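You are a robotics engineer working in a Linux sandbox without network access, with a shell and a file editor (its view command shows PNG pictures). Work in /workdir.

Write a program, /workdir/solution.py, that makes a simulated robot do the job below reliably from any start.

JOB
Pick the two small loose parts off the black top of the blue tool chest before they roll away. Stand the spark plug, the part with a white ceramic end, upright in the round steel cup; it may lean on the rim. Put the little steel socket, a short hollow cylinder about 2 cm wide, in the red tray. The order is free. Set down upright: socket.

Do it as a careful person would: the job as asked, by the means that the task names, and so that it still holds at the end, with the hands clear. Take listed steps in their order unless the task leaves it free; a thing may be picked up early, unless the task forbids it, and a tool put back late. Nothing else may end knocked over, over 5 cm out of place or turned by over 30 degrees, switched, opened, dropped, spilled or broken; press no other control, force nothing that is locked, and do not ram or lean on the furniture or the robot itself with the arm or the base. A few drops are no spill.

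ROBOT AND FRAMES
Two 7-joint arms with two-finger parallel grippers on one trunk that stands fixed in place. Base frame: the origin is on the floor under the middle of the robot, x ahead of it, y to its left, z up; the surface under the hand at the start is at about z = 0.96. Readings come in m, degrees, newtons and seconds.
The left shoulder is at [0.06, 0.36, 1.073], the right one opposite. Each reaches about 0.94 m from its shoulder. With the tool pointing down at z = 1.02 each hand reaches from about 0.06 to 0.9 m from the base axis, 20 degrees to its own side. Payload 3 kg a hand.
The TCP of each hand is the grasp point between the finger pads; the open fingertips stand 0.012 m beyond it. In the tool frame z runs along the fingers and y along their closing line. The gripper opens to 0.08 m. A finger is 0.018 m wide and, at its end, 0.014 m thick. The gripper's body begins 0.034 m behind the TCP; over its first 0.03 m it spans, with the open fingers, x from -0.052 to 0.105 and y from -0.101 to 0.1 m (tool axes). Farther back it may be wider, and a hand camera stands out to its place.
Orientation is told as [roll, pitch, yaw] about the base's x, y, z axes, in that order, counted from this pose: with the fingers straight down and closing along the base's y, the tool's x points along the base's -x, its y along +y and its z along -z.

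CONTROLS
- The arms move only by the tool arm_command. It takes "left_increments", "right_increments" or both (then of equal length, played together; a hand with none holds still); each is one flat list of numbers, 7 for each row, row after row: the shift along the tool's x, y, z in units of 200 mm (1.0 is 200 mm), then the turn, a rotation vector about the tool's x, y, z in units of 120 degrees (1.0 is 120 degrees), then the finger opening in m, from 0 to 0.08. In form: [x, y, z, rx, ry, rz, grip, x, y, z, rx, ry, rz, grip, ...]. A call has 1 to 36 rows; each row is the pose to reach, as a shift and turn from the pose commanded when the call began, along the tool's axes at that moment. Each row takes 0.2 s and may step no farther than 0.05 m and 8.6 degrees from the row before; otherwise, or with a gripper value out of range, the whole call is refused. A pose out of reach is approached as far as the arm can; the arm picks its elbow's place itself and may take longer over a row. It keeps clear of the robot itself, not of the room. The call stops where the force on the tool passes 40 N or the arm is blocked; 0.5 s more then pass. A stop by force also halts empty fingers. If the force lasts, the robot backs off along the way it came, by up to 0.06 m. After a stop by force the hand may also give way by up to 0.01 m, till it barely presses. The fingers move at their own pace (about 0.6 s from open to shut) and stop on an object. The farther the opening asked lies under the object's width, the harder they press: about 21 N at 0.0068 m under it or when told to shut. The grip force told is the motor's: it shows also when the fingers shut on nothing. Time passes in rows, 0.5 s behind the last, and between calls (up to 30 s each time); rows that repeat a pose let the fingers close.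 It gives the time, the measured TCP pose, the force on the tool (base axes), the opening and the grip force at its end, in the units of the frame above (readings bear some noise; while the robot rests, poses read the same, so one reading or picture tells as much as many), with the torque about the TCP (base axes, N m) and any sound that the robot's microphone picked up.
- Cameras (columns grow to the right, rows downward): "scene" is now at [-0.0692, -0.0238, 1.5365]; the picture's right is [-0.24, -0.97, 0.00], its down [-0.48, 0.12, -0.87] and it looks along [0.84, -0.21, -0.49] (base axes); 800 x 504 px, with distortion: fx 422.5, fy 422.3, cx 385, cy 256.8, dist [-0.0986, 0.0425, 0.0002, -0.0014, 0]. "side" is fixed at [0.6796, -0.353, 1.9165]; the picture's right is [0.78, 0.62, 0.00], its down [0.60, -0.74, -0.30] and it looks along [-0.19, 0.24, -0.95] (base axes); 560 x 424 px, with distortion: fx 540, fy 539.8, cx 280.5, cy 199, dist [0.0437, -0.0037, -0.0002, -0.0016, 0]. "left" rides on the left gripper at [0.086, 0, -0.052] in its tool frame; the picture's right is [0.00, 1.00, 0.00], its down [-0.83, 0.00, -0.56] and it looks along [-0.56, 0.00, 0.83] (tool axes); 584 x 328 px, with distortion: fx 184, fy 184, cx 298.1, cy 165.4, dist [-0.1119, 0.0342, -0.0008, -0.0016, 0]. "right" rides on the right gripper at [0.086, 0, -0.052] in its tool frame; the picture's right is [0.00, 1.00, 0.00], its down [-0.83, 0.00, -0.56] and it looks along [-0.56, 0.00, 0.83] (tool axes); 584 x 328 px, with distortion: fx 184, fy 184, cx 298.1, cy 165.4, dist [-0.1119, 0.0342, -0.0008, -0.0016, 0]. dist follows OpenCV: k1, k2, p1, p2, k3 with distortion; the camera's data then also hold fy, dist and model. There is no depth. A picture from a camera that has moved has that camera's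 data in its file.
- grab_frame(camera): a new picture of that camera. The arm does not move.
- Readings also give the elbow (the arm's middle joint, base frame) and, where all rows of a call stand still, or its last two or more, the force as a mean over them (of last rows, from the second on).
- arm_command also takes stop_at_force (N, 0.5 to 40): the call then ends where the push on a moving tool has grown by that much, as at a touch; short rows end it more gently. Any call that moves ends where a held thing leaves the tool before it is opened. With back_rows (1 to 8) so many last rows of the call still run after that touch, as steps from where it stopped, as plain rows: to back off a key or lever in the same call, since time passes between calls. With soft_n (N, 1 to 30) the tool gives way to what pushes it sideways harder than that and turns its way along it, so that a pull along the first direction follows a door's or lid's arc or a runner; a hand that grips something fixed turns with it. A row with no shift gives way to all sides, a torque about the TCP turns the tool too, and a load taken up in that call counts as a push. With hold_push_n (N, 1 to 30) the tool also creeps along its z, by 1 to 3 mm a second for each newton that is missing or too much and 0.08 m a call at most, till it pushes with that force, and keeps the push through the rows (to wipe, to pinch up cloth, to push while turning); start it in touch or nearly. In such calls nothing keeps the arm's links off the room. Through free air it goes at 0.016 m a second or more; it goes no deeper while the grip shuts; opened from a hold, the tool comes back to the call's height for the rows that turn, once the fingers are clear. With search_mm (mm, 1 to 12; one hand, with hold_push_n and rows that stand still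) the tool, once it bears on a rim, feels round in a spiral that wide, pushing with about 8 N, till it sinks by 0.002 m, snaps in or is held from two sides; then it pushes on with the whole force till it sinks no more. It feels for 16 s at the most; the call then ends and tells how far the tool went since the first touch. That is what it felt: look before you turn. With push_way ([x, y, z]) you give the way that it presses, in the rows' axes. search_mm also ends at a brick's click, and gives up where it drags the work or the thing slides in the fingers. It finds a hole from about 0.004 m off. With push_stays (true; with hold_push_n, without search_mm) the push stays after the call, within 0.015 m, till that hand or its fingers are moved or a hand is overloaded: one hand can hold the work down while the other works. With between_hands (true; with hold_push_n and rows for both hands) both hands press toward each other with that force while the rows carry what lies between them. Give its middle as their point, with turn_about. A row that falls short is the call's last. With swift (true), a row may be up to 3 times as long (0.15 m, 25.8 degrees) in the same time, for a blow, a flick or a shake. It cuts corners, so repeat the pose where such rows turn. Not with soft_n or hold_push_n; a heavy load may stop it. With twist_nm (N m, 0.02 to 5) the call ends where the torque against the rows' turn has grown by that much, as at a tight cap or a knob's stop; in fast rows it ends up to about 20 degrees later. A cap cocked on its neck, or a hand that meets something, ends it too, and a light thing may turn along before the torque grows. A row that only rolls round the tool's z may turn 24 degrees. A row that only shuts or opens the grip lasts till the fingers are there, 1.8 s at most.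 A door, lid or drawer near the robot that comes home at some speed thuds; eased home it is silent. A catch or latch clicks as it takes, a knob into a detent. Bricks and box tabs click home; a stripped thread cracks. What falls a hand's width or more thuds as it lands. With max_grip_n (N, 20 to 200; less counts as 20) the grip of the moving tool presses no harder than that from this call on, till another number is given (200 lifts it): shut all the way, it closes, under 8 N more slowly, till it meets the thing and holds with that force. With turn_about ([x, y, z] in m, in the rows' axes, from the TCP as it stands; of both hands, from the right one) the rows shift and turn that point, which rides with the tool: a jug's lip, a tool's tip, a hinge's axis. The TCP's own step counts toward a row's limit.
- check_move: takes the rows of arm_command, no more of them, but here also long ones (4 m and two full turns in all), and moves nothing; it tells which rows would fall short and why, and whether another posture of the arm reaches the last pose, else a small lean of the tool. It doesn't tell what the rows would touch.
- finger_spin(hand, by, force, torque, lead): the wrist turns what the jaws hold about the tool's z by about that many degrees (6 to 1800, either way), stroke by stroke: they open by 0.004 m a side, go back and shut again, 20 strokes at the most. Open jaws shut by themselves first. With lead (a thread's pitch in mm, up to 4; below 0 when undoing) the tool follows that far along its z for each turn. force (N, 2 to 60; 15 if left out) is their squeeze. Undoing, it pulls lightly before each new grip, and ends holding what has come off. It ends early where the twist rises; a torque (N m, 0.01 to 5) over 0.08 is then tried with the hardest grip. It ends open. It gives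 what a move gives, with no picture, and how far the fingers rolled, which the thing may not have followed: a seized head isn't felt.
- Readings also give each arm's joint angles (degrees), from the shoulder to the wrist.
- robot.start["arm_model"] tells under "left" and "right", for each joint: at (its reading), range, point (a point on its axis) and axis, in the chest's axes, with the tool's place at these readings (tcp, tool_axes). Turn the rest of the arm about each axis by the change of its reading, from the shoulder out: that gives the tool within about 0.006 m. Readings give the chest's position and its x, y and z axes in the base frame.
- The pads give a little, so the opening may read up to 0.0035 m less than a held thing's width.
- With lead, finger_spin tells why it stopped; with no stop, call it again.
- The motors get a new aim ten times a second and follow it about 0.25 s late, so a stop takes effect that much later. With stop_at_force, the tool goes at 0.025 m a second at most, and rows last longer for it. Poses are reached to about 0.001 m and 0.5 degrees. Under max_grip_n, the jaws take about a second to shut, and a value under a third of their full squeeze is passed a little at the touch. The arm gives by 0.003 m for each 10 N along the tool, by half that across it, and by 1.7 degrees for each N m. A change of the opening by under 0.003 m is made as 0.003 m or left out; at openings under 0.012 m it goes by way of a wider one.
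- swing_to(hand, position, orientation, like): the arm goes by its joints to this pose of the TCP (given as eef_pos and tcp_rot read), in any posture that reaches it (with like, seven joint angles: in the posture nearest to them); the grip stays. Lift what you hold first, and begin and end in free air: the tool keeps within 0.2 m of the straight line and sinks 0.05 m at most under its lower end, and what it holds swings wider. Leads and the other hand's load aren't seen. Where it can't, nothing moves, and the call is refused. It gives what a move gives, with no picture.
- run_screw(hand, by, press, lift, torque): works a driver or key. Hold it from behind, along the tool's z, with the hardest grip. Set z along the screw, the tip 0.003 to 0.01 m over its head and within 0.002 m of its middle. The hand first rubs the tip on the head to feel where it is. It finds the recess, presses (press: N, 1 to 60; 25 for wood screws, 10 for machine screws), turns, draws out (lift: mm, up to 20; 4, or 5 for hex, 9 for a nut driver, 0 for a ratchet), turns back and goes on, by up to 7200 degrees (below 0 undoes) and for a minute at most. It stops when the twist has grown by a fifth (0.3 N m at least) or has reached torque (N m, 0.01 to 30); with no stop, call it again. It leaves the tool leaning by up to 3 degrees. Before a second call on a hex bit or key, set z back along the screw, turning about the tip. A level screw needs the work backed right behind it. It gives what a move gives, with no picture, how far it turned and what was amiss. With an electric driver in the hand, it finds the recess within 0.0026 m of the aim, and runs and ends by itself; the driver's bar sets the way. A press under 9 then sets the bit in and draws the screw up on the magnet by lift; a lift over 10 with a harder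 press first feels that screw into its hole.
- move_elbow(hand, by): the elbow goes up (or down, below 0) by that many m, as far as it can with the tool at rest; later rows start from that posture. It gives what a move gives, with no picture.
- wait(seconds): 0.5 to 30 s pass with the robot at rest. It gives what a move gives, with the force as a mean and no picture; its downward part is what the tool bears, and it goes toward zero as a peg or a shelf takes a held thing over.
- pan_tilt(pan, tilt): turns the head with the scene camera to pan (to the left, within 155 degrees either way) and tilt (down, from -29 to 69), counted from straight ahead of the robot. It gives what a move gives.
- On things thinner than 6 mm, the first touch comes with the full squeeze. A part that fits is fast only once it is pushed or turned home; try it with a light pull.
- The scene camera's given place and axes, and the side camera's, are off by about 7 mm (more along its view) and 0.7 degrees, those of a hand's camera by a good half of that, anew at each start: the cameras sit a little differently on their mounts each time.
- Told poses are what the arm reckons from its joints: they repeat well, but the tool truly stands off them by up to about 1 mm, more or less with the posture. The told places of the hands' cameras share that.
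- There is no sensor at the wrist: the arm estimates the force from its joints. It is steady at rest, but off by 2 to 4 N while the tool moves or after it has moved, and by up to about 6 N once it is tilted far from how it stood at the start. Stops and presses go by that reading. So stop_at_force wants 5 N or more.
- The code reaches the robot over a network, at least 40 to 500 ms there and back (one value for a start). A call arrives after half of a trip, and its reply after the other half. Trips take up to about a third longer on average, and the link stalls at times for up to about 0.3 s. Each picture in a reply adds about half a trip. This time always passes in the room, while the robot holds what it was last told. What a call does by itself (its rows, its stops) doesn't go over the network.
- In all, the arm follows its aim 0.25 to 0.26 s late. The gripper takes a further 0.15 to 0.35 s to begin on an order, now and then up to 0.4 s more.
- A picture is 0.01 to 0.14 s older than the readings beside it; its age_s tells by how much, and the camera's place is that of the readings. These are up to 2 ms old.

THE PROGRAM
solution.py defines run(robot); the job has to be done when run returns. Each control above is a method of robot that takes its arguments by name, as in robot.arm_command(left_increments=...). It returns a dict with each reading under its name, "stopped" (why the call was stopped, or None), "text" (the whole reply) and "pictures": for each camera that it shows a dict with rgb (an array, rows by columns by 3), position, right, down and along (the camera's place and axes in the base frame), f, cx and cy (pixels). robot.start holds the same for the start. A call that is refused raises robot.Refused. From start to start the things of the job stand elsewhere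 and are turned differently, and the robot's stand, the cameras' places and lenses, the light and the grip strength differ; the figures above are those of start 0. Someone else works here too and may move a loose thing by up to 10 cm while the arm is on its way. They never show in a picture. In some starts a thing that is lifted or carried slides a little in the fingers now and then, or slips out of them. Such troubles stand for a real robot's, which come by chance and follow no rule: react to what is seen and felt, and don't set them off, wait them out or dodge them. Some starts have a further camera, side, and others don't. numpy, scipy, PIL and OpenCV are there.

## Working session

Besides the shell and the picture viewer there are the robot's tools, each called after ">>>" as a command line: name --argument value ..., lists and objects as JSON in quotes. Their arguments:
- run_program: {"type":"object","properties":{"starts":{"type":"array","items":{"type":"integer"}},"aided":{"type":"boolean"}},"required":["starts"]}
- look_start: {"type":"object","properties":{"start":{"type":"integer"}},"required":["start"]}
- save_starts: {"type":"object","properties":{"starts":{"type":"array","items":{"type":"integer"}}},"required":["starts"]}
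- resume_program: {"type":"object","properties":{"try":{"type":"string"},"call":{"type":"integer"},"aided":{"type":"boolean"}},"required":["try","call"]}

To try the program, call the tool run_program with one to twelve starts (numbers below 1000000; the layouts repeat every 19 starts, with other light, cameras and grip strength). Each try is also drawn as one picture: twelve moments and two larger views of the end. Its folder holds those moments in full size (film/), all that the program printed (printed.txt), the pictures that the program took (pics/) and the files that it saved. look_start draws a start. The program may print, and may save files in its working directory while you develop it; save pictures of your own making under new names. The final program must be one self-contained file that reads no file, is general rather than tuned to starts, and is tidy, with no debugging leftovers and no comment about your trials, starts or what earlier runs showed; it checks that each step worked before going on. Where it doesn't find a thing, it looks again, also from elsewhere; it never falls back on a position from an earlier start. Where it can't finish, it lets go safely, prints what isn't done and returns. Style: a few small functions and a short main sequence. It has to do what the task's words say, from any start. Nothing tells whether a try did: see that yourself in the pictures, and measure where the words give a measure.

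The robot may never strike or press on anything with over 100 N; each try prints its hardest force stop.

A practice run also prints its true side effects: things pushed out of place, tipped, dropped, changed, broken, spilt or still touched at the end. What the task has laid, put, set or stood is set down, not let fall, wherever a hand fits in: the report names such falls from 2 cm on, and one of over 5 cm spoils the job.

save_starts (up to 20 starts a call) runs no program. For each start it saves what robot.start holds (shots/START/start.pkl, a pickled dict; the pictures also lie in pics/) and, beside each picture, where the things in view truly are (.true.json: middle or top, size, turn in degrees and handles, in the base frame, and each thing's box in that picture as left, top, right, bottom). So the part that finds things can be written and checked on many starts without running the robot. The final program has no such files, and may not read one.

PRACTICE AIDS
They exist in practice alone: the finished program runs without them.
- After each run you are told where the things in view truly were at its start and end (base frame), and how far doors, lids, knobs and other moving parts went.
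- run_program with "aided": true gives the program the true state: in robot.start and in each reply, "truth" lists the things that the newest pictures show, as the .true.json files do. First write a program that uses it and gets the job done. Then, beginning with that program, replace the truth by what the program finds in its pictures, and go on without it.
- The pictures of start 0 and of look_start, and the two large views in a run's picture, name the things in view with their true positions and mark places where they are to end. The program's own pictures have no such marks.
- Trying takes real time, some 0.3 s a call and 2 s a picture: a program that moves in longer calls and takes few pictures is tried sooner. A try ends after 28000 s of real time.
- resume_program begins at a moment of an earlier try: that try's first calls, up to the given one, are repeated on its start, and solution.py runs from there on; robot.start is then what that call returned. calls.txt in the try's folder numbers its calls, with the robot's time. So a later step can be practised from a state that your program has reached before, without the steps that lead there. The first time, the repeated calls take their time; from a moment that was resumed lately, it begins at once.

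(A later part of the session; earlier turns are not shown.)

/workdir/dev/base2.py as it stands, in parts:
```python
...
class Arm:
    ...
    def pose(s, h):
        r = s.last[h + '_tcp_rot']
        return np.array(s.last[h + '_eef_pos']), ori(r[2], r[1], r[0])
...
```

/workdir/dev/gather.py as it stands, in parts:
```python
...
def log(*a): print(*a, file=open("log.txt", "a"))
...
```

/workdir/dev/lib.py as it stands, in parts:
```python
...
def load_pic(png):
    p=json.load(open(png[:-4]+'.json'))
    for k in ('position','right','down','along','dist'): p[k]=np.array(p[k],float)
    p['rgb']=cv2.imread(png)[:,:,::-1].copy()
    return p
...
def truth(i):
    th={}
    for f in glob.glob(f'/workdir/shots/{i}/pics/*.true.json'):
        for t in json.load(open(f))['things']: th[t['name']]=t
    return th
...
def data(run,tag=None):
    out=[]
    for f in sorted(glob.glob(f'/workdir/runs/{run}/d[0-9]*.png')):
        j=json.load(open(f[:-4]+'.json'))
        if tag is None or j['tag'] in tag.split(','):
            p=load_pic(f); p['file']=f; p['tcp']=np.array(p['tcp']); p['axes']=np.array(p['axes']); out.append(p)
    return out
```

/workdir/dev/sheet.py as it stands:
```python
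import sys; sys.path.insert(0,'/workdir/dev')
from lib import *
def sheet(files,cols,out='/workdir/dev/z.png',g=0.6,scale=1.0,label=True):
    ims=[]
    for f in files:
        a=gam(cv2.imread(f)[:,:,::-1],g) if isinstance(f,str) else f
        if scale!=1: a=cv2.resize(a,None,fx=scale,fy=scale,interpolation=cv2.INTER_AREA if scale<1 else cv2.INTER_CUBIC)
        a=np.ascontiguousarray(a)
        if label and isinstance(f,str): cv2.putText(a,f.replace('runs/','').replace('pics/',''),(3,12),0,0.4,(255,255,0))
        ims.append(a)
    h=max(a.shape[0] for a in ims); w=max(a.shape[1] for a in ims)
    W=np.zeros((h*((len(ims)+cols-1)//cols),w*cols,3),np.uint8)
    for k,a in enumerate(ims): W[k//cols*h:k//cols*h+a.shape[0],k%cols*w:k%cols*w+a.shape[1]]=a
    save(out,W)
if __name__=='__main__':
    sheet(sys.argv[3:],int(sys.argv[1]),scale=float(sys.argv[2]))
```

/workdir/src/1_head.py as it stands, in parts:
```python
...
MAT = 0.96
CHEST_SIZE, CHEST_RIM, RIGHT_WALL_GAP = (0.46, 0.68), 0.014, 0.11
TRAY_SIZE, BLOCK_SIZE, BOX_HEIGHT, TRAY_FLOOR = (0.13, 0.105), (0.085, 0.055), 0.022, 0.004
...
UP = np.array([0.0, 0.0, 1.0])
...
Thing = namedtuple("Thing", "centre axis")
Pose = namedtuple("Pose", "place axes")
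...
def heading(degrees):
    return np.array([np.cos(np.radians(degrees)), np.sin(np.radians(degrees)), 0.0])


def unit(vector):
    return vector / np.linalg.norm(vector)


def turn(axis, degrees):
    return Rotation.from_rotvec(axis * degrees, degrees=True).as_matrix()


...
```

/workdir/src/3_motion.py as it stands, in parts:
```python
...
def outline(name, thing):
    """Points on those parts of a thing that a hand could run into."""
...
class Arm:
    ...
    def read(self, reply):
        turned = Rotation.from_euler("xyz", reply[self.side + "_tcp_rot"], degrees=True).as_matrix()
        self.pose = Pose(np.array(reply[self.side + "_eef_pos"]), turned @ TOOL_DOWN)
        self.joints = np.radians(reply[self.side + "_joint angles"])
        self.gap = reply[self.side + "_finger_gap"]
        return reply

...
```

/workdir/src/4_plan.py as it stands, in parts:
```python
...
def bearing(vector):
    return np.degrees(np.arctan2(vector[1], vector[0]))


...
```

View /workdir/dev/z.png

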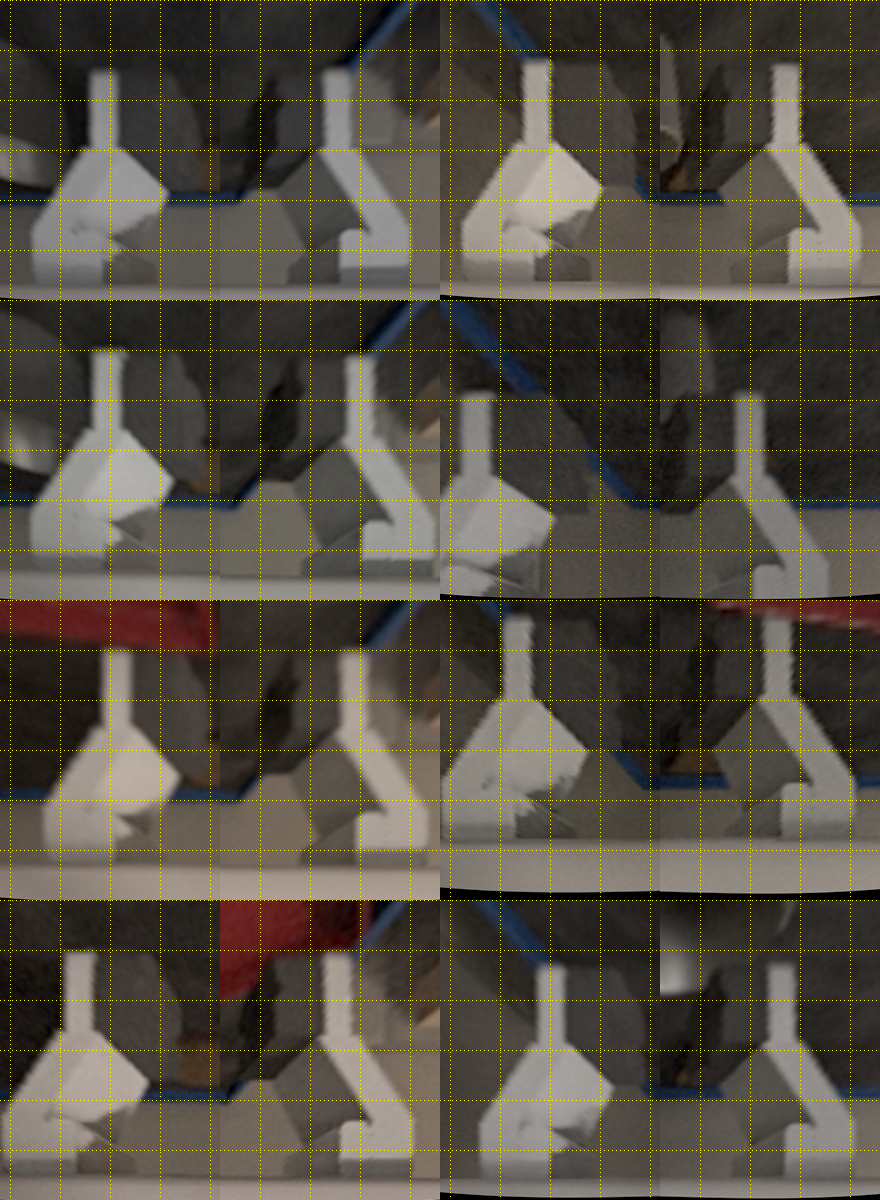

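```bash
cd /workdir && cat > src/2_vision.py <<'E'


# ---------------------------------------------------------------- seeing

CAMERA = np.array([0.086, 0.0, -0.052])
FINGER_FRONT = 0.009


class View:
    """A picture as layers of light and colour, and the camera that took it."""

    def __init__(self, picture, arm=None):
        self.picture, self.tool, self.gap = picture, arm and arm.pose, arm and arm.gap
        self.axes = np.array([picture[key] for key in ("right", "down", "along")])
        self.place = np.array(picture["position"]) + (arm.pose.axes @ arm.camera_error if arm else 0)
        rgb = picture["rgb"].astype(np.float32) + 4
        smooth = cv2.GaussianBlur(rgb, (0, 0), 1.0)
        tint = np.log(smooth[..., ::2] / smooth[..., 1:2])
        red, blue = np.moveaxis(tint - np.median(tint, axis=(0, 1)), 2, 0)
        self.layers = {"light": np.log(rgb.mean(axis=2)),
                       "red": np.tanh((red - 0.4) / 0.15),
                       "blue": np.tanh((blue - red - 0.4) / 0.2),
                       "brown": np.tanh(np.minimum(red - 0.05, -blue - 0.12) / 0.07)}

    def sample(self, layer, points):
        """A layer's values at a table of points in the room, and how well each point is seen."""
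        rays = points - self.place
        local = rays @ self.axes.T
        x, y = np.moveaxis(local[..., :2] / np.maximum(local[..., 2:], 1e-4), -1, 0)
        k1, k2, p1, p2, k3 = self.picture["dist"]
        r2 = np.minimum(x * x + y * y, 9)
        bulge = 1 + r2 * (k1 + r2 * (k2 + r2 * k3)) + 2 * (p1 * y + p2 * x)
        u = self.picture["cx"] + self.picture["f"] * (x * bulge + p2 * r2)
        v = self.picture["cy"] + self.picture["fy"] * (y * bulge + p1 * r2)
        rows, columns = self.layers[layer].shape
        seen = (r2 < 4) & (u > 1) & (u < columns - 2) & (v > 1) & (v < rows - 2) & ~self.behind_hand(rays)
        values = cv2.remap(self.layers[layer], np.float32(u * seen), np.float32(v * seen), cv2.INTER_CUBIC)
        return values, seen * (0.01 * np.abs(rays[..., 2]) / np.linalg.norm(rays, axis=-1) ** 3) ** 2

    def behind_hand(self, rays):
        if not self.tool:
            return np.zeros(rays.shape[:-1], bool)
        rays, eye = rays @ self.tool.axes, (self.place - self.tool.place) @ self.tool.axes
        at_fingers = eye + rays * (eye[0] - FINGER_FRONT) / np.maximum(-rays[..., :1], 1e-6)
        beside, along = np.abs(at_fingers[..., 1]) - self.gap / 2, at_fingers[..., 2]
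        return (along < -0.025) | ((along < 0.015) & (beside > -0.002 - self.gap / 10) & (beside < 0.018 + (0.015 - along) / 3))


def camera_error(picture, arm):
    """How far a hand's camera is off its told place, from the light stripes on the two fingers."""
    outlines = np.array([(0.0084, -0.003), (0.0084, 0.012), (0.0140, 0.012), (0.0140, -0.004), (0.0255, -0.021)])
    inner, outer = [], []
    for start, end in zip(outlines, outlines[1:]):
        across = 0.0012 * unit(np.array([end[1] - start[1], start[0] - end[0]]))
        inner.extend(np.linspace(start, end, 12)[2:-2] + across)
        outer.extend(np.linspace(start, end, 12)[2:-2] - across)
    points = np.array([(FINGER_FRONT, side * (arm.gap / 2 + y), z) for y, z in inner + outer for side in (-1, 1)])
    view = View(picture)
    best = np.zeros(3)
    for step in (0.002, 0.0005, 0.0002):
        errors = best + step * np.array(list(product(range(-7, 8), repeat=3)))
        light = view.sample("light", arm.pose.place + (points - errors[:, None]) @ arm.pose.axes.T)[0]
        contrast = np.tanh(np.subtract(*np.split(light, 2, axis=1)) / 0.6).mean(axis=1)
        best = errors[contrast.argmax()]
    return best, contrast.max()
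E
cat > dev/vis.py <<'E'
import sys,time; sys.path.insert(0,'/workdir/dev')
from lib import *
from sheet import sheet
for f in ('1_head','2_vision'): exec(open(f'/workdir/src/{f}.py').read())
class A:
    def __init__(s,p,err=np.zeros(3)): s.pose=Pose(p['tcp'],p['axes']); s.gap=p['gap']; s.camera_error=err
E
cat > dev/t2.py <<'E'
from vis import *
for run in sorted(glob.glob('/workdir/runs/009*')):
    run=run.split('/')[-1]
    for cam in ('left','right'):
        for p in data(run,'survey,lying_survey,cup_hover'):
            if p['camera']==cam:
                t=time.time(); e,c=camera_error(p,A(p)); print(run[-2:],cam,p['file'][-7:-4],(e*1000).round(1),round(float(c),2),end=' | ')
        print()
print(time.time()-t)
E
cd dev && python3 t2.py
```

```text
20 left d01 [-0.5  0.   1.5] 0.92 | 20 left d02 [-1.2  0.   2.4] 0.87 | 20 left d19 [-0.3  0.   1.5] 0.91 | 20 left d20 [-0.3  0.2  2.1] 0.88 | 
20 right d03 [-3.2 -0.2  2.7] 0.97 | 20 right d04 [-2.7 -0.3  2.4] 0.93 | 20 right d12 [-3.8 -0.3  3.3] 0.95 | 20 right d21 [-3.  -0.2  2. ] 0.96 | 20 right d22 [-3.2 -0.2  2.5] 0.92 | 
21 left d01 [-3.7 -2.3  0.9] 0.94 | 21 left d02 [-3.  -2.2  0. ] 0.89 | 21 left d13 [-3.8 -2.   0.5] 0.93 | 21 left d14 [-3.3 -2.3  0.3] 0.9 | 
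21 right d03 [-6.4  8.8 10.6] 0.94 | 21 right d04 [-6.3  8.8 10.4] 0.84 | 21 right d06 [-7.1  8.8 11.5] 0.93 | 21 right d15 [-6.   8.7 10.5] 0.94 | 21 right d16 [-6.2  8.8 10.9] 0.83 | 
22 left d01 [-1.5 -2.8 -1.5] 0.91 | 22 left d02 [-1.  -2.5 -2.3] 0.88 | 22 left d09 [-2.3 -3.  -0.7] 0.96 | 22 left d17 [-1.7 -2.8 -1.5] 0.91 | 22 left d18 [-1.3 -2.5 -2.4] 0.89 | 
22 right d03 [-4.3  2.3 -6. ] 0.95 | 22 right d04 [-4.2  2.3 -6.1] 0.92 | 22 right d10 [-6.3  2.5 -3.2] 0.98 | 22 right d19 [-4.7  2.7 -5.8] 0.94 | 22 right d20 [-4.2  2.3 -6.3] 0.91 | 
23 left d01 [-4.1  2.5  0.9] 0.94 | 23 left d02 [-4.5  3.   1.3] 0.9 | 23 left d18 [-4.3  2.8  0.8] 0.94 | 23 left d19 [-4.5  2.5  1. ] 0.9 | 
23 right d03 [-0.2 -1.3  0.4] 0.96 | 23 right d04 [ 0.5 -1.3  0. ] 0.88 | 23 right d11 [-0.6 -1.   1.4] 0.97 | 23 right d20 [ 0.  -1.5  0.8] 0.95 | 23 right d21 [ 0.2 -0.5 -0.2] 0.88 | 
0.1871929168701172
```

```bash
cd /workdir && cat >> src/2_vision.py <<'E'


class Window:
    """A level rectangle of the room, looked at from straight above."""

    def __init__(self, centre, reach, step):
        self.step = step
        xs, ys = (middle + np.arange(-half, half, step) for middle, half in zip(centre, np.broadcast_to(reach, 2)))
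        self.places = np.stack(np.meshgrid(xs, ys, indexing="ij"), axis=-1)

    def points(self, height):
        return np.dstack([self.places, np.full(self.places.shape[:2], height)])

    def merged(self, views, layer, height):
        """One layer at some height, mostly from the sharpest view, and where it is known."""
        values, weights = np.swapaxes([view.sample(layer, self.points(height)) for view in views], 0, 1)
        total = weights.sum(axis=0)
        return np.float32((values * weights).sum(axis=0) / np.maximum(total, 1e-12)), np.float32(total > 0)

    def offsets(self, reach):
        span = np.arange(-int(reach / self.step), int(reach / self.step) + 1) * self.step
        return np.meshgrid(span, span, indexing="ij")


def slide(image, kernel):
    return cv2.filter2D(image, -1, np.float32(kernel), borderType=cv2.BORDER_CONSTANT)


def find_ring(views, window, radius, height, width):
    """The score and the middle of the best bright ring."""
    light, known = window.merged(views, "light", height)
    x, y = window.offsets(radius + 2 * width)
    out, sector = (np.hypot(x, y) - radius) / width, (np.arctan2(y, x) + np.pi) * 6 // np.pi % 12
    on, beside = np.exp(-(out / 0.35) ** 2), np.exp(-((out - 1.2) / 0.35) ** 2) + 0.5 * np.exp(-((out + 1.2) / 0.35) ** 2)
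    contrasts = []
    for k in range(12):
        a, b = on * (sector == k), beside * (sector == k)
        whole = slide(known, (a + b) / (a + b).sum()) > 0.99
        contrasts.append(whole * slide(light, a / a.sum() - b / b.sum()))
    score = np.sort(contrasts, axis=0)[2:8].mean(axis=0)
    best = np.unravel_index(score.argmax(), score.shape)
    return score[best], window.places[best]
E
cat > dev/t3.py <<'E'
from vis import *
def rot(p,e): return e
rows=[]
for run in sorted(glob.glob('/workdir/runs/009*')):
    run=run.split('/')[-1]
    for cam in ('left','right'):
        sv=[p for p in data(run,'survey') if p['camera']==cam]
        e=np.mean([camera_error(p,A(p))[0] for p in sv],0)
        obs=[]
        for p in data(run,'survey,socket_hover,cup_hover,plug_hover,socket_tilted,socket_low'):
            if p['camera']!=cam: continue
            v=View(p,A(p,e))
            for n,r,h,w in (('socket',.008,.988,.0028),('cup',.034,1.02,.003)):
                c=np.r_[p['things'][n][0][:2],h]
                if v.sample('light',c[None,None])[1][0,0]<1e-2: continue
                s,xy=find_ring([v],Window(c,r+.02,.0003),r,h,w)
                if s>.15: obs.append((p,np.r_[xy,h]-v.place,c,n,s))
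        def res(x):
            out=[]
            for p,d,c,n,s in obs:
                R=p['axes']@Rotation.from_rotvec(x[3:]).as_matrix()@p['axes'].T; o=p['position']+p['axes']@x[:3]; dd=R@d
                out+=list(((o+dd*(c[2]-o[2])/dd[2])-c)[:2]/.0006)
            return np.r_[out,x[3:]/.005,x[:3]/.01]
        r=least_squares(res,np.r_[e,0,0,0],loss='soft_l1'); r0=res(np.r_[e,0,0,0])[:-6]*.6
        print(run[-2:],cam,len(obs),'fing',(e*1e3).round(1),'ring',(r.x[:3]*1e3).round(1),np.degrees(r.x[3:]).round(2),'rms',(np.std(r.fun[:-6])*.6).round(1),'rms0',np.sqrt(np.mean(r0**2)).round(1),[f'{o[3][0]}{o[4]:.2f}' for o in obs])
E
cd dev && python3 t3.py
```

```text
20 left 6 fing [-0.8  0.   2. ] ring [ 0.3  0.6 -0.4] [ 0.   -0.05 -0.05] rms 0.5 rms0 1.4 ['s0.63', 's0.82', 's0.65', 's0.51', 's0.77', 's0.50']
20 right 6 fing [-3.  -0.2  2.6] ring [-3.4 -0.7  0.4] [ 0.05  0.02 -0.05] rms 0.5 rms0 1.8 ['c0.97', 's0.79', 's0.58', 's0.47', 'c0.97', 'c0.33']
21 left 0 fing [-3.4 -2.3  0.4] ring [ 0. -0.  0.] [0. 0. 0.] rms nan rms0 nan []
21 right 7 fing [-6.4  8.8 10.5] ring [-5.6  8.5  8.6] [-0.   -0.16 -0.3 ] rms 0.3 rms0 2.2 ['s0.84', 'c0.90', 'c0.92', 'c0.56', 'c0.36', 's1.21', 's0.45']
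22 left 7 fing [-1.2 -2.6 -1.9] ring [-0.3 -3.  -3.9] [ 0.06 -0.11  0.05] rms 0.5 rms0 1.1 ['s0.57', 's0.81', 's0.54', 's0.65', 'c0.80', 's0.93', 's0.32']
22 right 2 fing [-4.2  2.3 -6. ] ring [-4.5  2.4 -7.8] [-0.05 -0.02  0.07] rms 0.1 rms0 1.1 ['c0.91', 'c0.98']
23 left 3 fing [-4.3  2.8  1.1] ring [-3.2  2.3 -1.1] [ 0.12 -0.08 -0.22] rms 0.5 rms0 1.3 ['s1.30', 's1.31', 'c0.73']
23 right 13 fing [ 0.2 -1.3  0.2] ring [ 0.5 -0.4 -2.5] [0.04 0.04 0.2 ] rms 0.7 rms0 2.0 ['s0.70', 'c0.48', 's0.97', 's0.59', 's1.06', 'c0.69', 's0.62', 'c0.85', 'c0.35', 's0.44', 'c0.55', 's1.04', 's0.64']
numpy/_core/_methods.py:222: RuntimeWarning: Degrees of freedom <= 0 for slice
  ret = _var(a, axis=axis, dtype=dtype, out=out, ddof=ddof,
numpy/_core/_methods.py:180: RuntimeWarning: invalid value encountered in divide
  arrmean = um.true_divide(arrmean, div, out=arrmean,
numpy/_core/_methods.py:214: RuntimeWarning: invalid value encountered in scalar divide
  ret = ret.dtype.type(ret / rcount)
numpy/_core/fromnumeric.py:3860: RuntimeWarning: Mean of empty slice.
  return _methods._mean(a, axis=axis, dtype=dtype,
numpy/_core/_methods.py:144: RuntimeWarning: invalid value encountered in scalar divide
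  ret = ret.dtype.type(ret / rcount)
```

```bash
cd /workdir
cat > src/2_vision.py <<'E'


# ---------------------------------------------------------------- seeing

class View:
    """A picture as layers of whiteness and colour, and the camera that took it."""

    def __init__(self, picture, shift=0.0, in_front=()):
        self.picture, self.in_front = picture, list(in_front)
        self.place = np.array(picture["position"]) + shift
        self.axes = np.array([picture[key] for key in ("right", "down", "along")])
        levels = np.log(cv2.GaussianBlur(picture["rgb"].astype(np.float32) + 4, (0, 0), 0.6))
        levels -= np.median(levels - levels[..., 1:2], axis=(0, 1))
        red, green, blue = np.moveaxis(cv2.GaussianBlur(levels, (0, 0), 0.8), 2, 0)
        self.layers = {"white": levels.min(axis=2), "red": np.clip(red - green, 0.1, 0.7),
                       "blue": np.clip(blue - red, 0.1, 0.7), "brown": np.clip(2 * (green - blue), 0.1, 0.7)}

    def pixels(self, points):
        local = (points - self.place) @ self.axes.T
        x, y = np.moveaxis(local[..., :2] / np.maximum(local[..., 2:], 1e-3), -1, 0)
        k1, k2, p1, p2, k3 = self.picture["dist"]
        r2 = np.minimum(x * x + y * y, 5)
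        bulge = 1 + r2 * (k1 + r2 * (k2 + r2 * k3))
        skew = 2 * (p1 * y + p2 * x) * (r2 < 5)
        return np.float32([self.picture["cx"] + self.picture["f"] * (x * (bulge + skew) + p2 * r2),
                           self.picture["cy"] + self.picture["fy"] * (y * (bulge + skew) + p1 * r2)]).clip(-2000, 3000)

    def sample(self, layer, points, in_front=()):
        """A layer's values at a table of points in the room, and how sharply each point is seen."""
        free = np.ones_like(self.layers[layer])
        for body in (*self.in_front, *in_front):
            cv2.fillConvexPoly(free, cv2.convexHull(np.int32(self.pixels(body).T.copy())), 0)
        u, v = self.pixels(points)
        rays = points - self.place
        sharpness = (0.01 * np.abs(rays[..., 2]) / np.linalg.norm(rays, axis=-1) ** 3) ** 2
        return cv2.remap(self.layers[layer], u, v, cv2.INTER_CUBIC, borderMode=cv2.BORDER_REPLICATE), \
            sharpness * (cv2.remap(free, u, v, cv2.INTER_LINEAR) > 0.99)


def hand_bodies(pose, opening):
    """The corners of those parts of a hand that its own camera sees."""
    finger = [(x, opening / 2 + y, z) for x in (-0.01, 0.011) for y, z in ((-0.001, 0.012), (0.016, 0.012), (0.03, -0.03), (0, -0.03))]
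    palm = [(0.02, y, z) for y in np.linspace(-0.2, 0.2, 9) for z in (-0.03, -0.07)]
    return [pose.place + np.array(body) @ pose.axes.T for body in (finger, np.multiply(finger, (1, -1, 1)), palm)]


def edge_pairs(corners, inward, outward, spacing):
    """Pairs of points, one within and one without, along a line of corners that runs clockwise."""
    pairs = []
    for start, end in zip(np.array(corners), np.array(corners[1:])):
        normal = unit(np.array([start[1] - end[1], end[0] - start[0]]))
        count = max(round(np.linalg.norm(end - start) / spacing), 1)
        pairs += [(middle - normal * inward, middle + normal * outward)
                  for middle in np.linspace(start, end, 2 * count + 1)[1::2]]
    return pairs


def box_pairs(size, inward, outward, spacing):
    return edge_pairs(np.multiply([(-1, -1), (-1, 1), (1, 1), (1, -1), (-1, -1)], size) / 2, inward, outward, spacing)


def ring_pairs(light, dark, count):
    return [(heading(a)[:2] * light, heading(a)[:2] * dark) for a in np.arange(count) * 360 / count]


def camera_error(picture, pose, opening):
    """How far a hand's camera is off its told place, from the light stripes on the two fingers."""
    stripe = edge_pairs([(0.0084, -0.005), (0.0084, 0.0098), (0.014, 0.0098), (0.014, -0.006), (0.0255, -0.023)], 0.0012, 0.0012, 0.002)
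    points = np.array([(0.0095, side * (opening / 2 + y), z) for half in zip(*stripe) for y, z in half for side in (-1, 1)])
    view, best = View(picture), np.zeros(3)
    for step in (0.002, 0.0006, 0.0002):
        errors = best + step * np.array(list(product(range(-8, 9), repeat=3)))
        white = view.sample("white", pose.place + (points - errors[:, None]) @ pose.axes.T)[0]
        best = errors[np.tanh(np.subtract(*np.split(white, 2, axis=1)) / 0.6).mean(axis=1).argmax()]
    return best


# How a thing looks from above: in which layer, at what height, and as pairs of a lighter and a darker point.
Pattern = namedtuple("Pattern", "layer height pairs contrast step turns least")
PATTERNS = {
    "chest": Pattern("blue", 0.012, [(a, b) for d in (0.018, -0.03) for a, b in box_pairs(CHEST_SIZE, 0.005, d, 0.04)], 0.3, 0.004, range(-15, 16, 3), 0.3),
    "tray": Pattern("red", 0.014, box_pairs(TRAY_SIZE, 0.008, 0.01, 0.012), 0.3, 0.003, range(0, 180, 10), 0.7),
    "block": Pattern("brown", 0.014, box_pairs(BLOCK_SIZE, 0.008, 0.01, 0.012), 0.3, 0.003, range(0, 180, 10), 0.6),
    "cup": Pattern("white", 0.06, ring_pairs(0.034, 0.0385, 32) + ring_pairs(0.034, 0.03, 16), 0.4, 0.0015, [0], 0.45),
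    "standing socket": Pattern("white", 0.028, ring_pairs(0.008, 0.0118, 16) + ring_pairs(0.008, 0.003, 8), 0.4, 0.001, [0], 0.5),
    "lying socket": Pattern("white", 0.012, box_pairs((0.027, 0.017), 0.003, 0.004, 0.004), 0.6, 0.002, range(0, 180, 15), 0.5),
    "lying plug": Pattern("white", 0.009, edge_pairs([(-0.037, 0.0065), (-0.018, 0.0065)], 0.004, 0.004, 0.01)
                          + edge_pairs([(-0.018, -0.0065), (-0.037, -0.0065)], 0.004, 0.004, 0.01)
                          + box_pairs((0.034, 0.019), 0.005, 0.004, 0.01)[:0]
                          + [((s, side * 0.004), (s, side * 0.014)) for s in (-0.014, -0.006) for side in (-1, 1)]
                          + [((s, side * 0.003), (s, side * 0.0105)) for s in np.linspace(0.002, 0.031, 7) for side in (-1, 1)]
                          + [((0.031, t), (0.038, 2 * t)) for t in (-0.003, 0, 0.003)]
                          + [((0.002, t), (-0.005, t)) for t in (-0.003, 0, 0.003)], 1.0, 0.002, range(0, 360, 10), 0.5),
}


def from_above(views, layer, height, centre, reach, step, in_front=()):
    """A level grid of places, and a layer on it, taken mostly from the sharpest view."""
    xs, ys = (middle + np.arange(-half, half + 1) * step for middle, half in zip(centre, np.int32(np.broadcast_to(reach, 2) / step)))
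    places = np.stack(np.meshgrid(xs, ys, [height], indexing="ij"), axis=-1)[:, :, 0]
    values, weights = np.swapaxes([view.sample(layer, places, in_front) for view in views], 0, 1)
    total = weights.sum(axis=0)
    return places, np.float32((values * weights).sum(axis=0) / np.where(total > 0, total, np.nan))


def match(views, pattern, centre, reach, step, turns, in_front):
    """The share of a pattern's pairs that fit where it fits best, that place, and the turn."""
    rim = int(np.linalg.norm(pattern.pairs, axis=2).max() / step) + 2
    places, image = from_above(views, pattern.layer, centre[2], centre, np.add(reach, rim * step), step, in_front)
    places = places[rim:-rim, rim:-rim]
    rows, columns = places.shape[:2]
    scores = np.zeros((len(turns), rows, columns), np.float32)
    for score, angle in zip(scores, turns):
        for (a, b), (c, d) in np.int32(np.rint(np.array(pattern.pairs) @ turn(UP, angle)[:2, :2].T / step)) + rim:
            vote = np.tanh((image[a:a + rows, b:b + columns] - image[c:c + rows, d:d + columns]) / pattern.contrast)
            score += cv2.patchNaNs(vote, 0) / len(pattern.pairs)
    best = np.unravel_index(scores.argmax(), scores.shape)
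    weights = np.exp((scores - scores[best]) / 0.02) * (np.linalg.norm(places - places[best[1:]], axis=2) < 0.015)
    weights *= (np.abs(np.subtract(turns, turns[best[0]])) < 16)[:, None, None]
    return float(scores[best]), np.average(places, (0, 1), weights.sum(axis=0)), np.average(turns, weights=weights.sum(axis=(1, 2)))


def find(views, look, centre, reach, floor=MAT, in_front=()):
    """How well, and where, a pattern is seen within some reach of a place."""
    pattern = PATTERNS[look]
    centre = np.r_[centre[:2], floor + pattern.height]
    _, centre, angle = match(views, pattern, centre, reach, pattern.step, pattern.turns, in_front)
    turns = angle + np.linspace(-1, 1, 9) * np.diff(pattern.turns)[0] if len(pattern.turns) > 1 else [0]
    score, centre, angle = match(views, pattern, centre, 3 * pattern.step, pattern.step / 4, turns, in_front)
    return score, Thing(centre, heading(angle))
E
cat > dev/vis.py <<'E'
import sys,time; sys.path.insert(0,'/workdir/dev')
from lib import *
from sheet import sheet
for f in ('1_head','2_vision','3_motion','4_plan'): exec(open(f'/workdir/src/{f}.py').read())
_err={}
def err(run,cam):
    if (run,cam) not in _err:
        sv=[p for p in data(run,'survey') if p['camera']==cam]
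        _err[run,cam]=np.median([camera_error(p,Pose(p['tcp'],p['axes']),p['gap']) for p in sv],0)
    return _err[run,cam]
def V(p):
    if p['camera'] in ('scene','side'): return View(p)
    return View(p,p['axes']@err(p['file'].split('/')[-2],p['camera']),hand_bodies(Pose(p['tcp'],p['axes']),p['gap']))
def T(p): return {k:Thing(np.array(v[0]),np.array(v[1])) for k,v in p['things'].items()}
def runs(pat): return [r.split('/')[-1] for r in sorted(glob.glob('/workdir/runs/'+pat))]
def dev(th,t,sym=360):
    d=(th.centre-t.centre)[:2]*1e3; a=(bearing(th.axis)-bearing(t.axis)+sym/2)%sym-sym/2
    return f'({d[0]:.1f},{d[1]:.1f}'+(f',{a:.0f}d)' if abs(t.axis[2])<.5 else ')')
E
cat > dev/t2.py <<'E'
from vis import *
for i in range(19):
    st=start(i); t=time.time(); pl=np.array(truth(i)['spark plug']['centre']); tr=Thing(pl+[0,.2,0],heading(0))
    s,c=find([View(p) for p in st['pictures'].values()],'chest',np.array([.65,-.1,0]),.25)
    print(i,f'{s:.2f}',dev(c,tr),end=' | ')
print(time.time()-t)
for run in runs('009*'):
  for tag in ('survey','lying_survey'):
    d=data(run,tag); vs=[V(p) for p in d]; th=T(d[-1]); out=f'{run[-2:]} {tag[:3]}'; t=time.time()
    s,c=find(vs,'chest',th['chest'].centre,.03); out+=f' chest {s:.2f}{dev(c,th["chest"])}'
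    for look in ('tray','block','cup','lying plug','standing socket','lying socket'):
        n=look.split()[-1]; fr=[outline(k,th[k]) for k in {'plug':['cup'],'socket':['cup','plug']}.get(n,[])]
        s,c=find(vs,look,th['chest'].centre,(.215,.325),in_front=fr); out+=f' | {look[:5]} {s:.2f}{dev(c,th[n],360 if n=="plug" else 180)}'
    print(out,f'{time.time()-t:.1f}s')
E
cd dev && python3 t2.py
```

```text
0 0.92 (-2.6,-0.5,-0d) | 1 0.68 (-3.7,-6.9,-0d) | 2 0.74 (-8.1,-7.2,1d) | 3 0.77 (-15.4,-5.7,-0d) | 4 0.76 (-13.9,-2.7,-0d) | 5 0.77 (-8.1,-0.9,-1d) | 6 0.87 (-10.2,-2.1,-0d) | 7 0.84 (-0.5,-5.2,-0d) | 8 0.73 (-3.6,-4.4,0d) | 9 0.84 (-7.1,-2.4,1d) | 10 0.90 (-5.0,-3.8,-1d) | 11 0.86 (-11.7,-3.8,-1d) | 12 0.81 (-10.1,-3.8,1d) | 13 0.86 (-7.5,-3.7,-0d) | 14 0.87 (-6.4,-0.8,-1d) | 15 0.88 (-2.8,-4.8,-0d) | 16 0.77 (-13.7,-5.4,-0d) | 17 0.66 (-11.1,0.6,-1d) | 18 0.72 (-8.2,-0.1,1d) | 0.6063954830169678
20 sur chest 0.85(-4.1,-0.1,0d) | tray 0.96(2.5,-2.3,0d) | block 0.92(1.9,-0.5,0d) | cup 0.86(-1.2,0.9) | lying 0.86(-1.4,0.7,-0d) | stand 0.91(-0.2,-0.4) | lying 0.54(-172.8,129.7) 1.0s
20 lyi chest 0.85(-4.0,-0.1,-0d) | tray 0.96(2.5,-2.1,0d) | block 0.93(1.4,0.1,-0d) | cup 0.90(-1.4,0.9) | lying 0.85(-1.0,0.2,1d) | stand 0.51(-105.2,-13.2,-69d) | lying 0.96(0.5,0.7,-0d) 1.1s
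21 sur chest 0.86(-3.2,-0.3,-0d) | tray 0.95(1.2,2.5,-0d) | block 0.94(2.0,1.2,1d) | cup 0.87(-0.2,1.1) | lying 0.87(-0.1,-0.4,0d) | stand 0.95(-0.0,-1.0) | lying 0.78(-196.0,252.4) 1.1s
21 lyi chest 0.85(-3.0,0.1,-0d) | tray 0.95(1.1,2.4,-0d) | block 0.93(1.7,1.2,0d) | cup 0.87(-0.0,1.2) | lying 0.88(-0.3,-0.7,0d) | stand 0.58(4.5,301.9,-66d) | lying 0.95(0.4,0.7,4d) 1.0s
22 sur chest 0.82(-4.2,0.4,0d) | tray 0.95(-2.2,-0.3,2d) | block 0.94(1.5,1.1,0d) | cup 0.89(-0.7,0.8) | lying 0.87(-1.2,0.0,0d) | stand 0.93(0.1,1.2) | lying 0.64(-87.5,-239.1) 1.0s
22 lyi chest 0.85(-4.2,0.5,0d) | tray 0.95(-2.4,-0.3,2d) | block 0.95(1.5,1.6,-0d) | cup 0.86(-0.8,0.9) | lying 0.88(-1.1,-0.1,-0d) | stand 0.45(-0.3,1.2,-62d) | lying 0.96(0.6,0.5,2d) 1.1s
23 sur chest 0.84(-4.9,-0.5,0d) | tray 0.96(-3.0,1.6,-0d) | block 0.92(0.4,-0.1,1d) | cup 0.85(-1.1,0.4) | lying 0.88(-0.8,-0.6,1d) | stand 0.95(-0.3,-0.8) | lying 0.75(113.0,451.9) 1.1s
23 lyi chest 0.84(-4.7,-0.5,0d) | tray 0.96(-2.9,1.4,-0d) | block 0.92(0.2,-0.1,1d) | cup 0.85(-0.8,0.4) | lying 0.88(-0.7,-0.9,1d) | stand 0.43(118.6,501.0,-81d) | lying 0.97(-1.0,-0.8,-0d) 1.0s
```

```bash
cd /workdir
cat > dev/t4.py <<'E'
from vis import *
out=[]
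for run in runs('009*'):
    d=data(run,'lying_after,lying_hover,lying_low,lying_tilted'); y0=d[0].get('yaw0') or 62
    line=run[-2:]
    for p in d:
        v=V(p); th=T(p); s,c=find([v],'lying socket',th['socket'].centre,.02)
        ax=c.axis*np.sign(c.axis@heading(y0)); side=np.cross(UP,ax)
        S,Tt=np.meshgrid(np.arange(-.02,.0201,.00025),np.arange(-.012,.012,.00025))
        P=np.r_[c.centre[:2],MAT+.0093]+S[...,None]*ax+Tt[...,None]*side+np.sqrt(np.maximum(.0085**2-Tt**2,0))[...,None]*UP
        w=np.exp(v.sample('white',P)[0]); a=gam(np.dstack([w]*3),.7)
        prof=w.max(0); a=np.vstack([a,np.zeros((40,a.shape[1],3),np.uint8)])
        for i,q in enumerate(prof): a[int(135-38*q/prof.max()),i]=(0,255,0)
        a[96:,80-22]=a[96:,80+22]=(255,0,0)
        cv2.putText(a,f"{run[-2:]} {p['tag'][6:9]} {s:.2f}",(2,10),0,.36,(255,255,0)); out.append(a)
        line+=f' {s:.2f}{dev(c,Thing(th["socket"].centre,heading(y0)),180)}'
    print(line)
sheet(out,8)
E
cd dev && python3 t4.py
```

```text
20 0.97(1.5,1.4,12d) 0.94(2.4,3.3,11d) 0.95(3.3,5.4,12d) 0.95(1.4,1.8,9d) 0.95(0.1,4.0,12d) 0.97(-1.9,2.2,12d) 0.98(-3.0,-1.5,10d) 0.98(-3.7,-2.4,13d) 0.95(-1.2,2.1,13d) 0.98(2.0,2.0,11d) 0.98(-0.1,-0.1,12d) 0.98(-1.9,-1.7,11d)
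21 0.81(-0.7,-0.3,-7d) 0.96(1.0,-1.6,2d) 0.98(0.7,-2.9,-1d) 0.97(1.6,-0.7,-1d) 0.93(1.7,2.4,-0d) 0.89(0.8,3.6,-0d) 0.86(0.9,4.5,-1d) 0.96(0.2,1.2,4d) 0.96(-1.5,-3.6,-3d) 0.88(-1.7,-1.0,2d) 0.87(-0.1,2.7,-0d)
22 0.97(1.3,0.9,1d) 0.97(2.0,1.6,-0d) 0.97(3.5,2.1,-0d) 0.95(2.1,3.9,1d) 0.88(-1.9,2.2,-0d) 0.92(-3.2,-1.0,-1d) 0.89(-4.3,-0.8,1d) 0.92(-0.9,0.5,1d) 0.97(0.7,-1.0,-0d) 0.96(-1.1,-3.9,-3d) 0.93(-2.6,-2.8,-1d)
23 0.93(0.9,2.3,1d) 0.86(1.3,3.8,-1d) 0.88(1.5,5.8,0d) 0.94(0.8,2.0,3d) 0.82(1.2,5.5,-0d) 0.91(-1.9,3.5,0d) 0.97(-2.6,-1.5,-2d) 0.98(-2.3,-3.1,-2d) 0.95(-2.2,0.7,-1d) 0.95(0.6,2.2,-3d) 0.96(-0.4,-0.0,-1d) 0.97(-2.4,-2.1,-2d)
```

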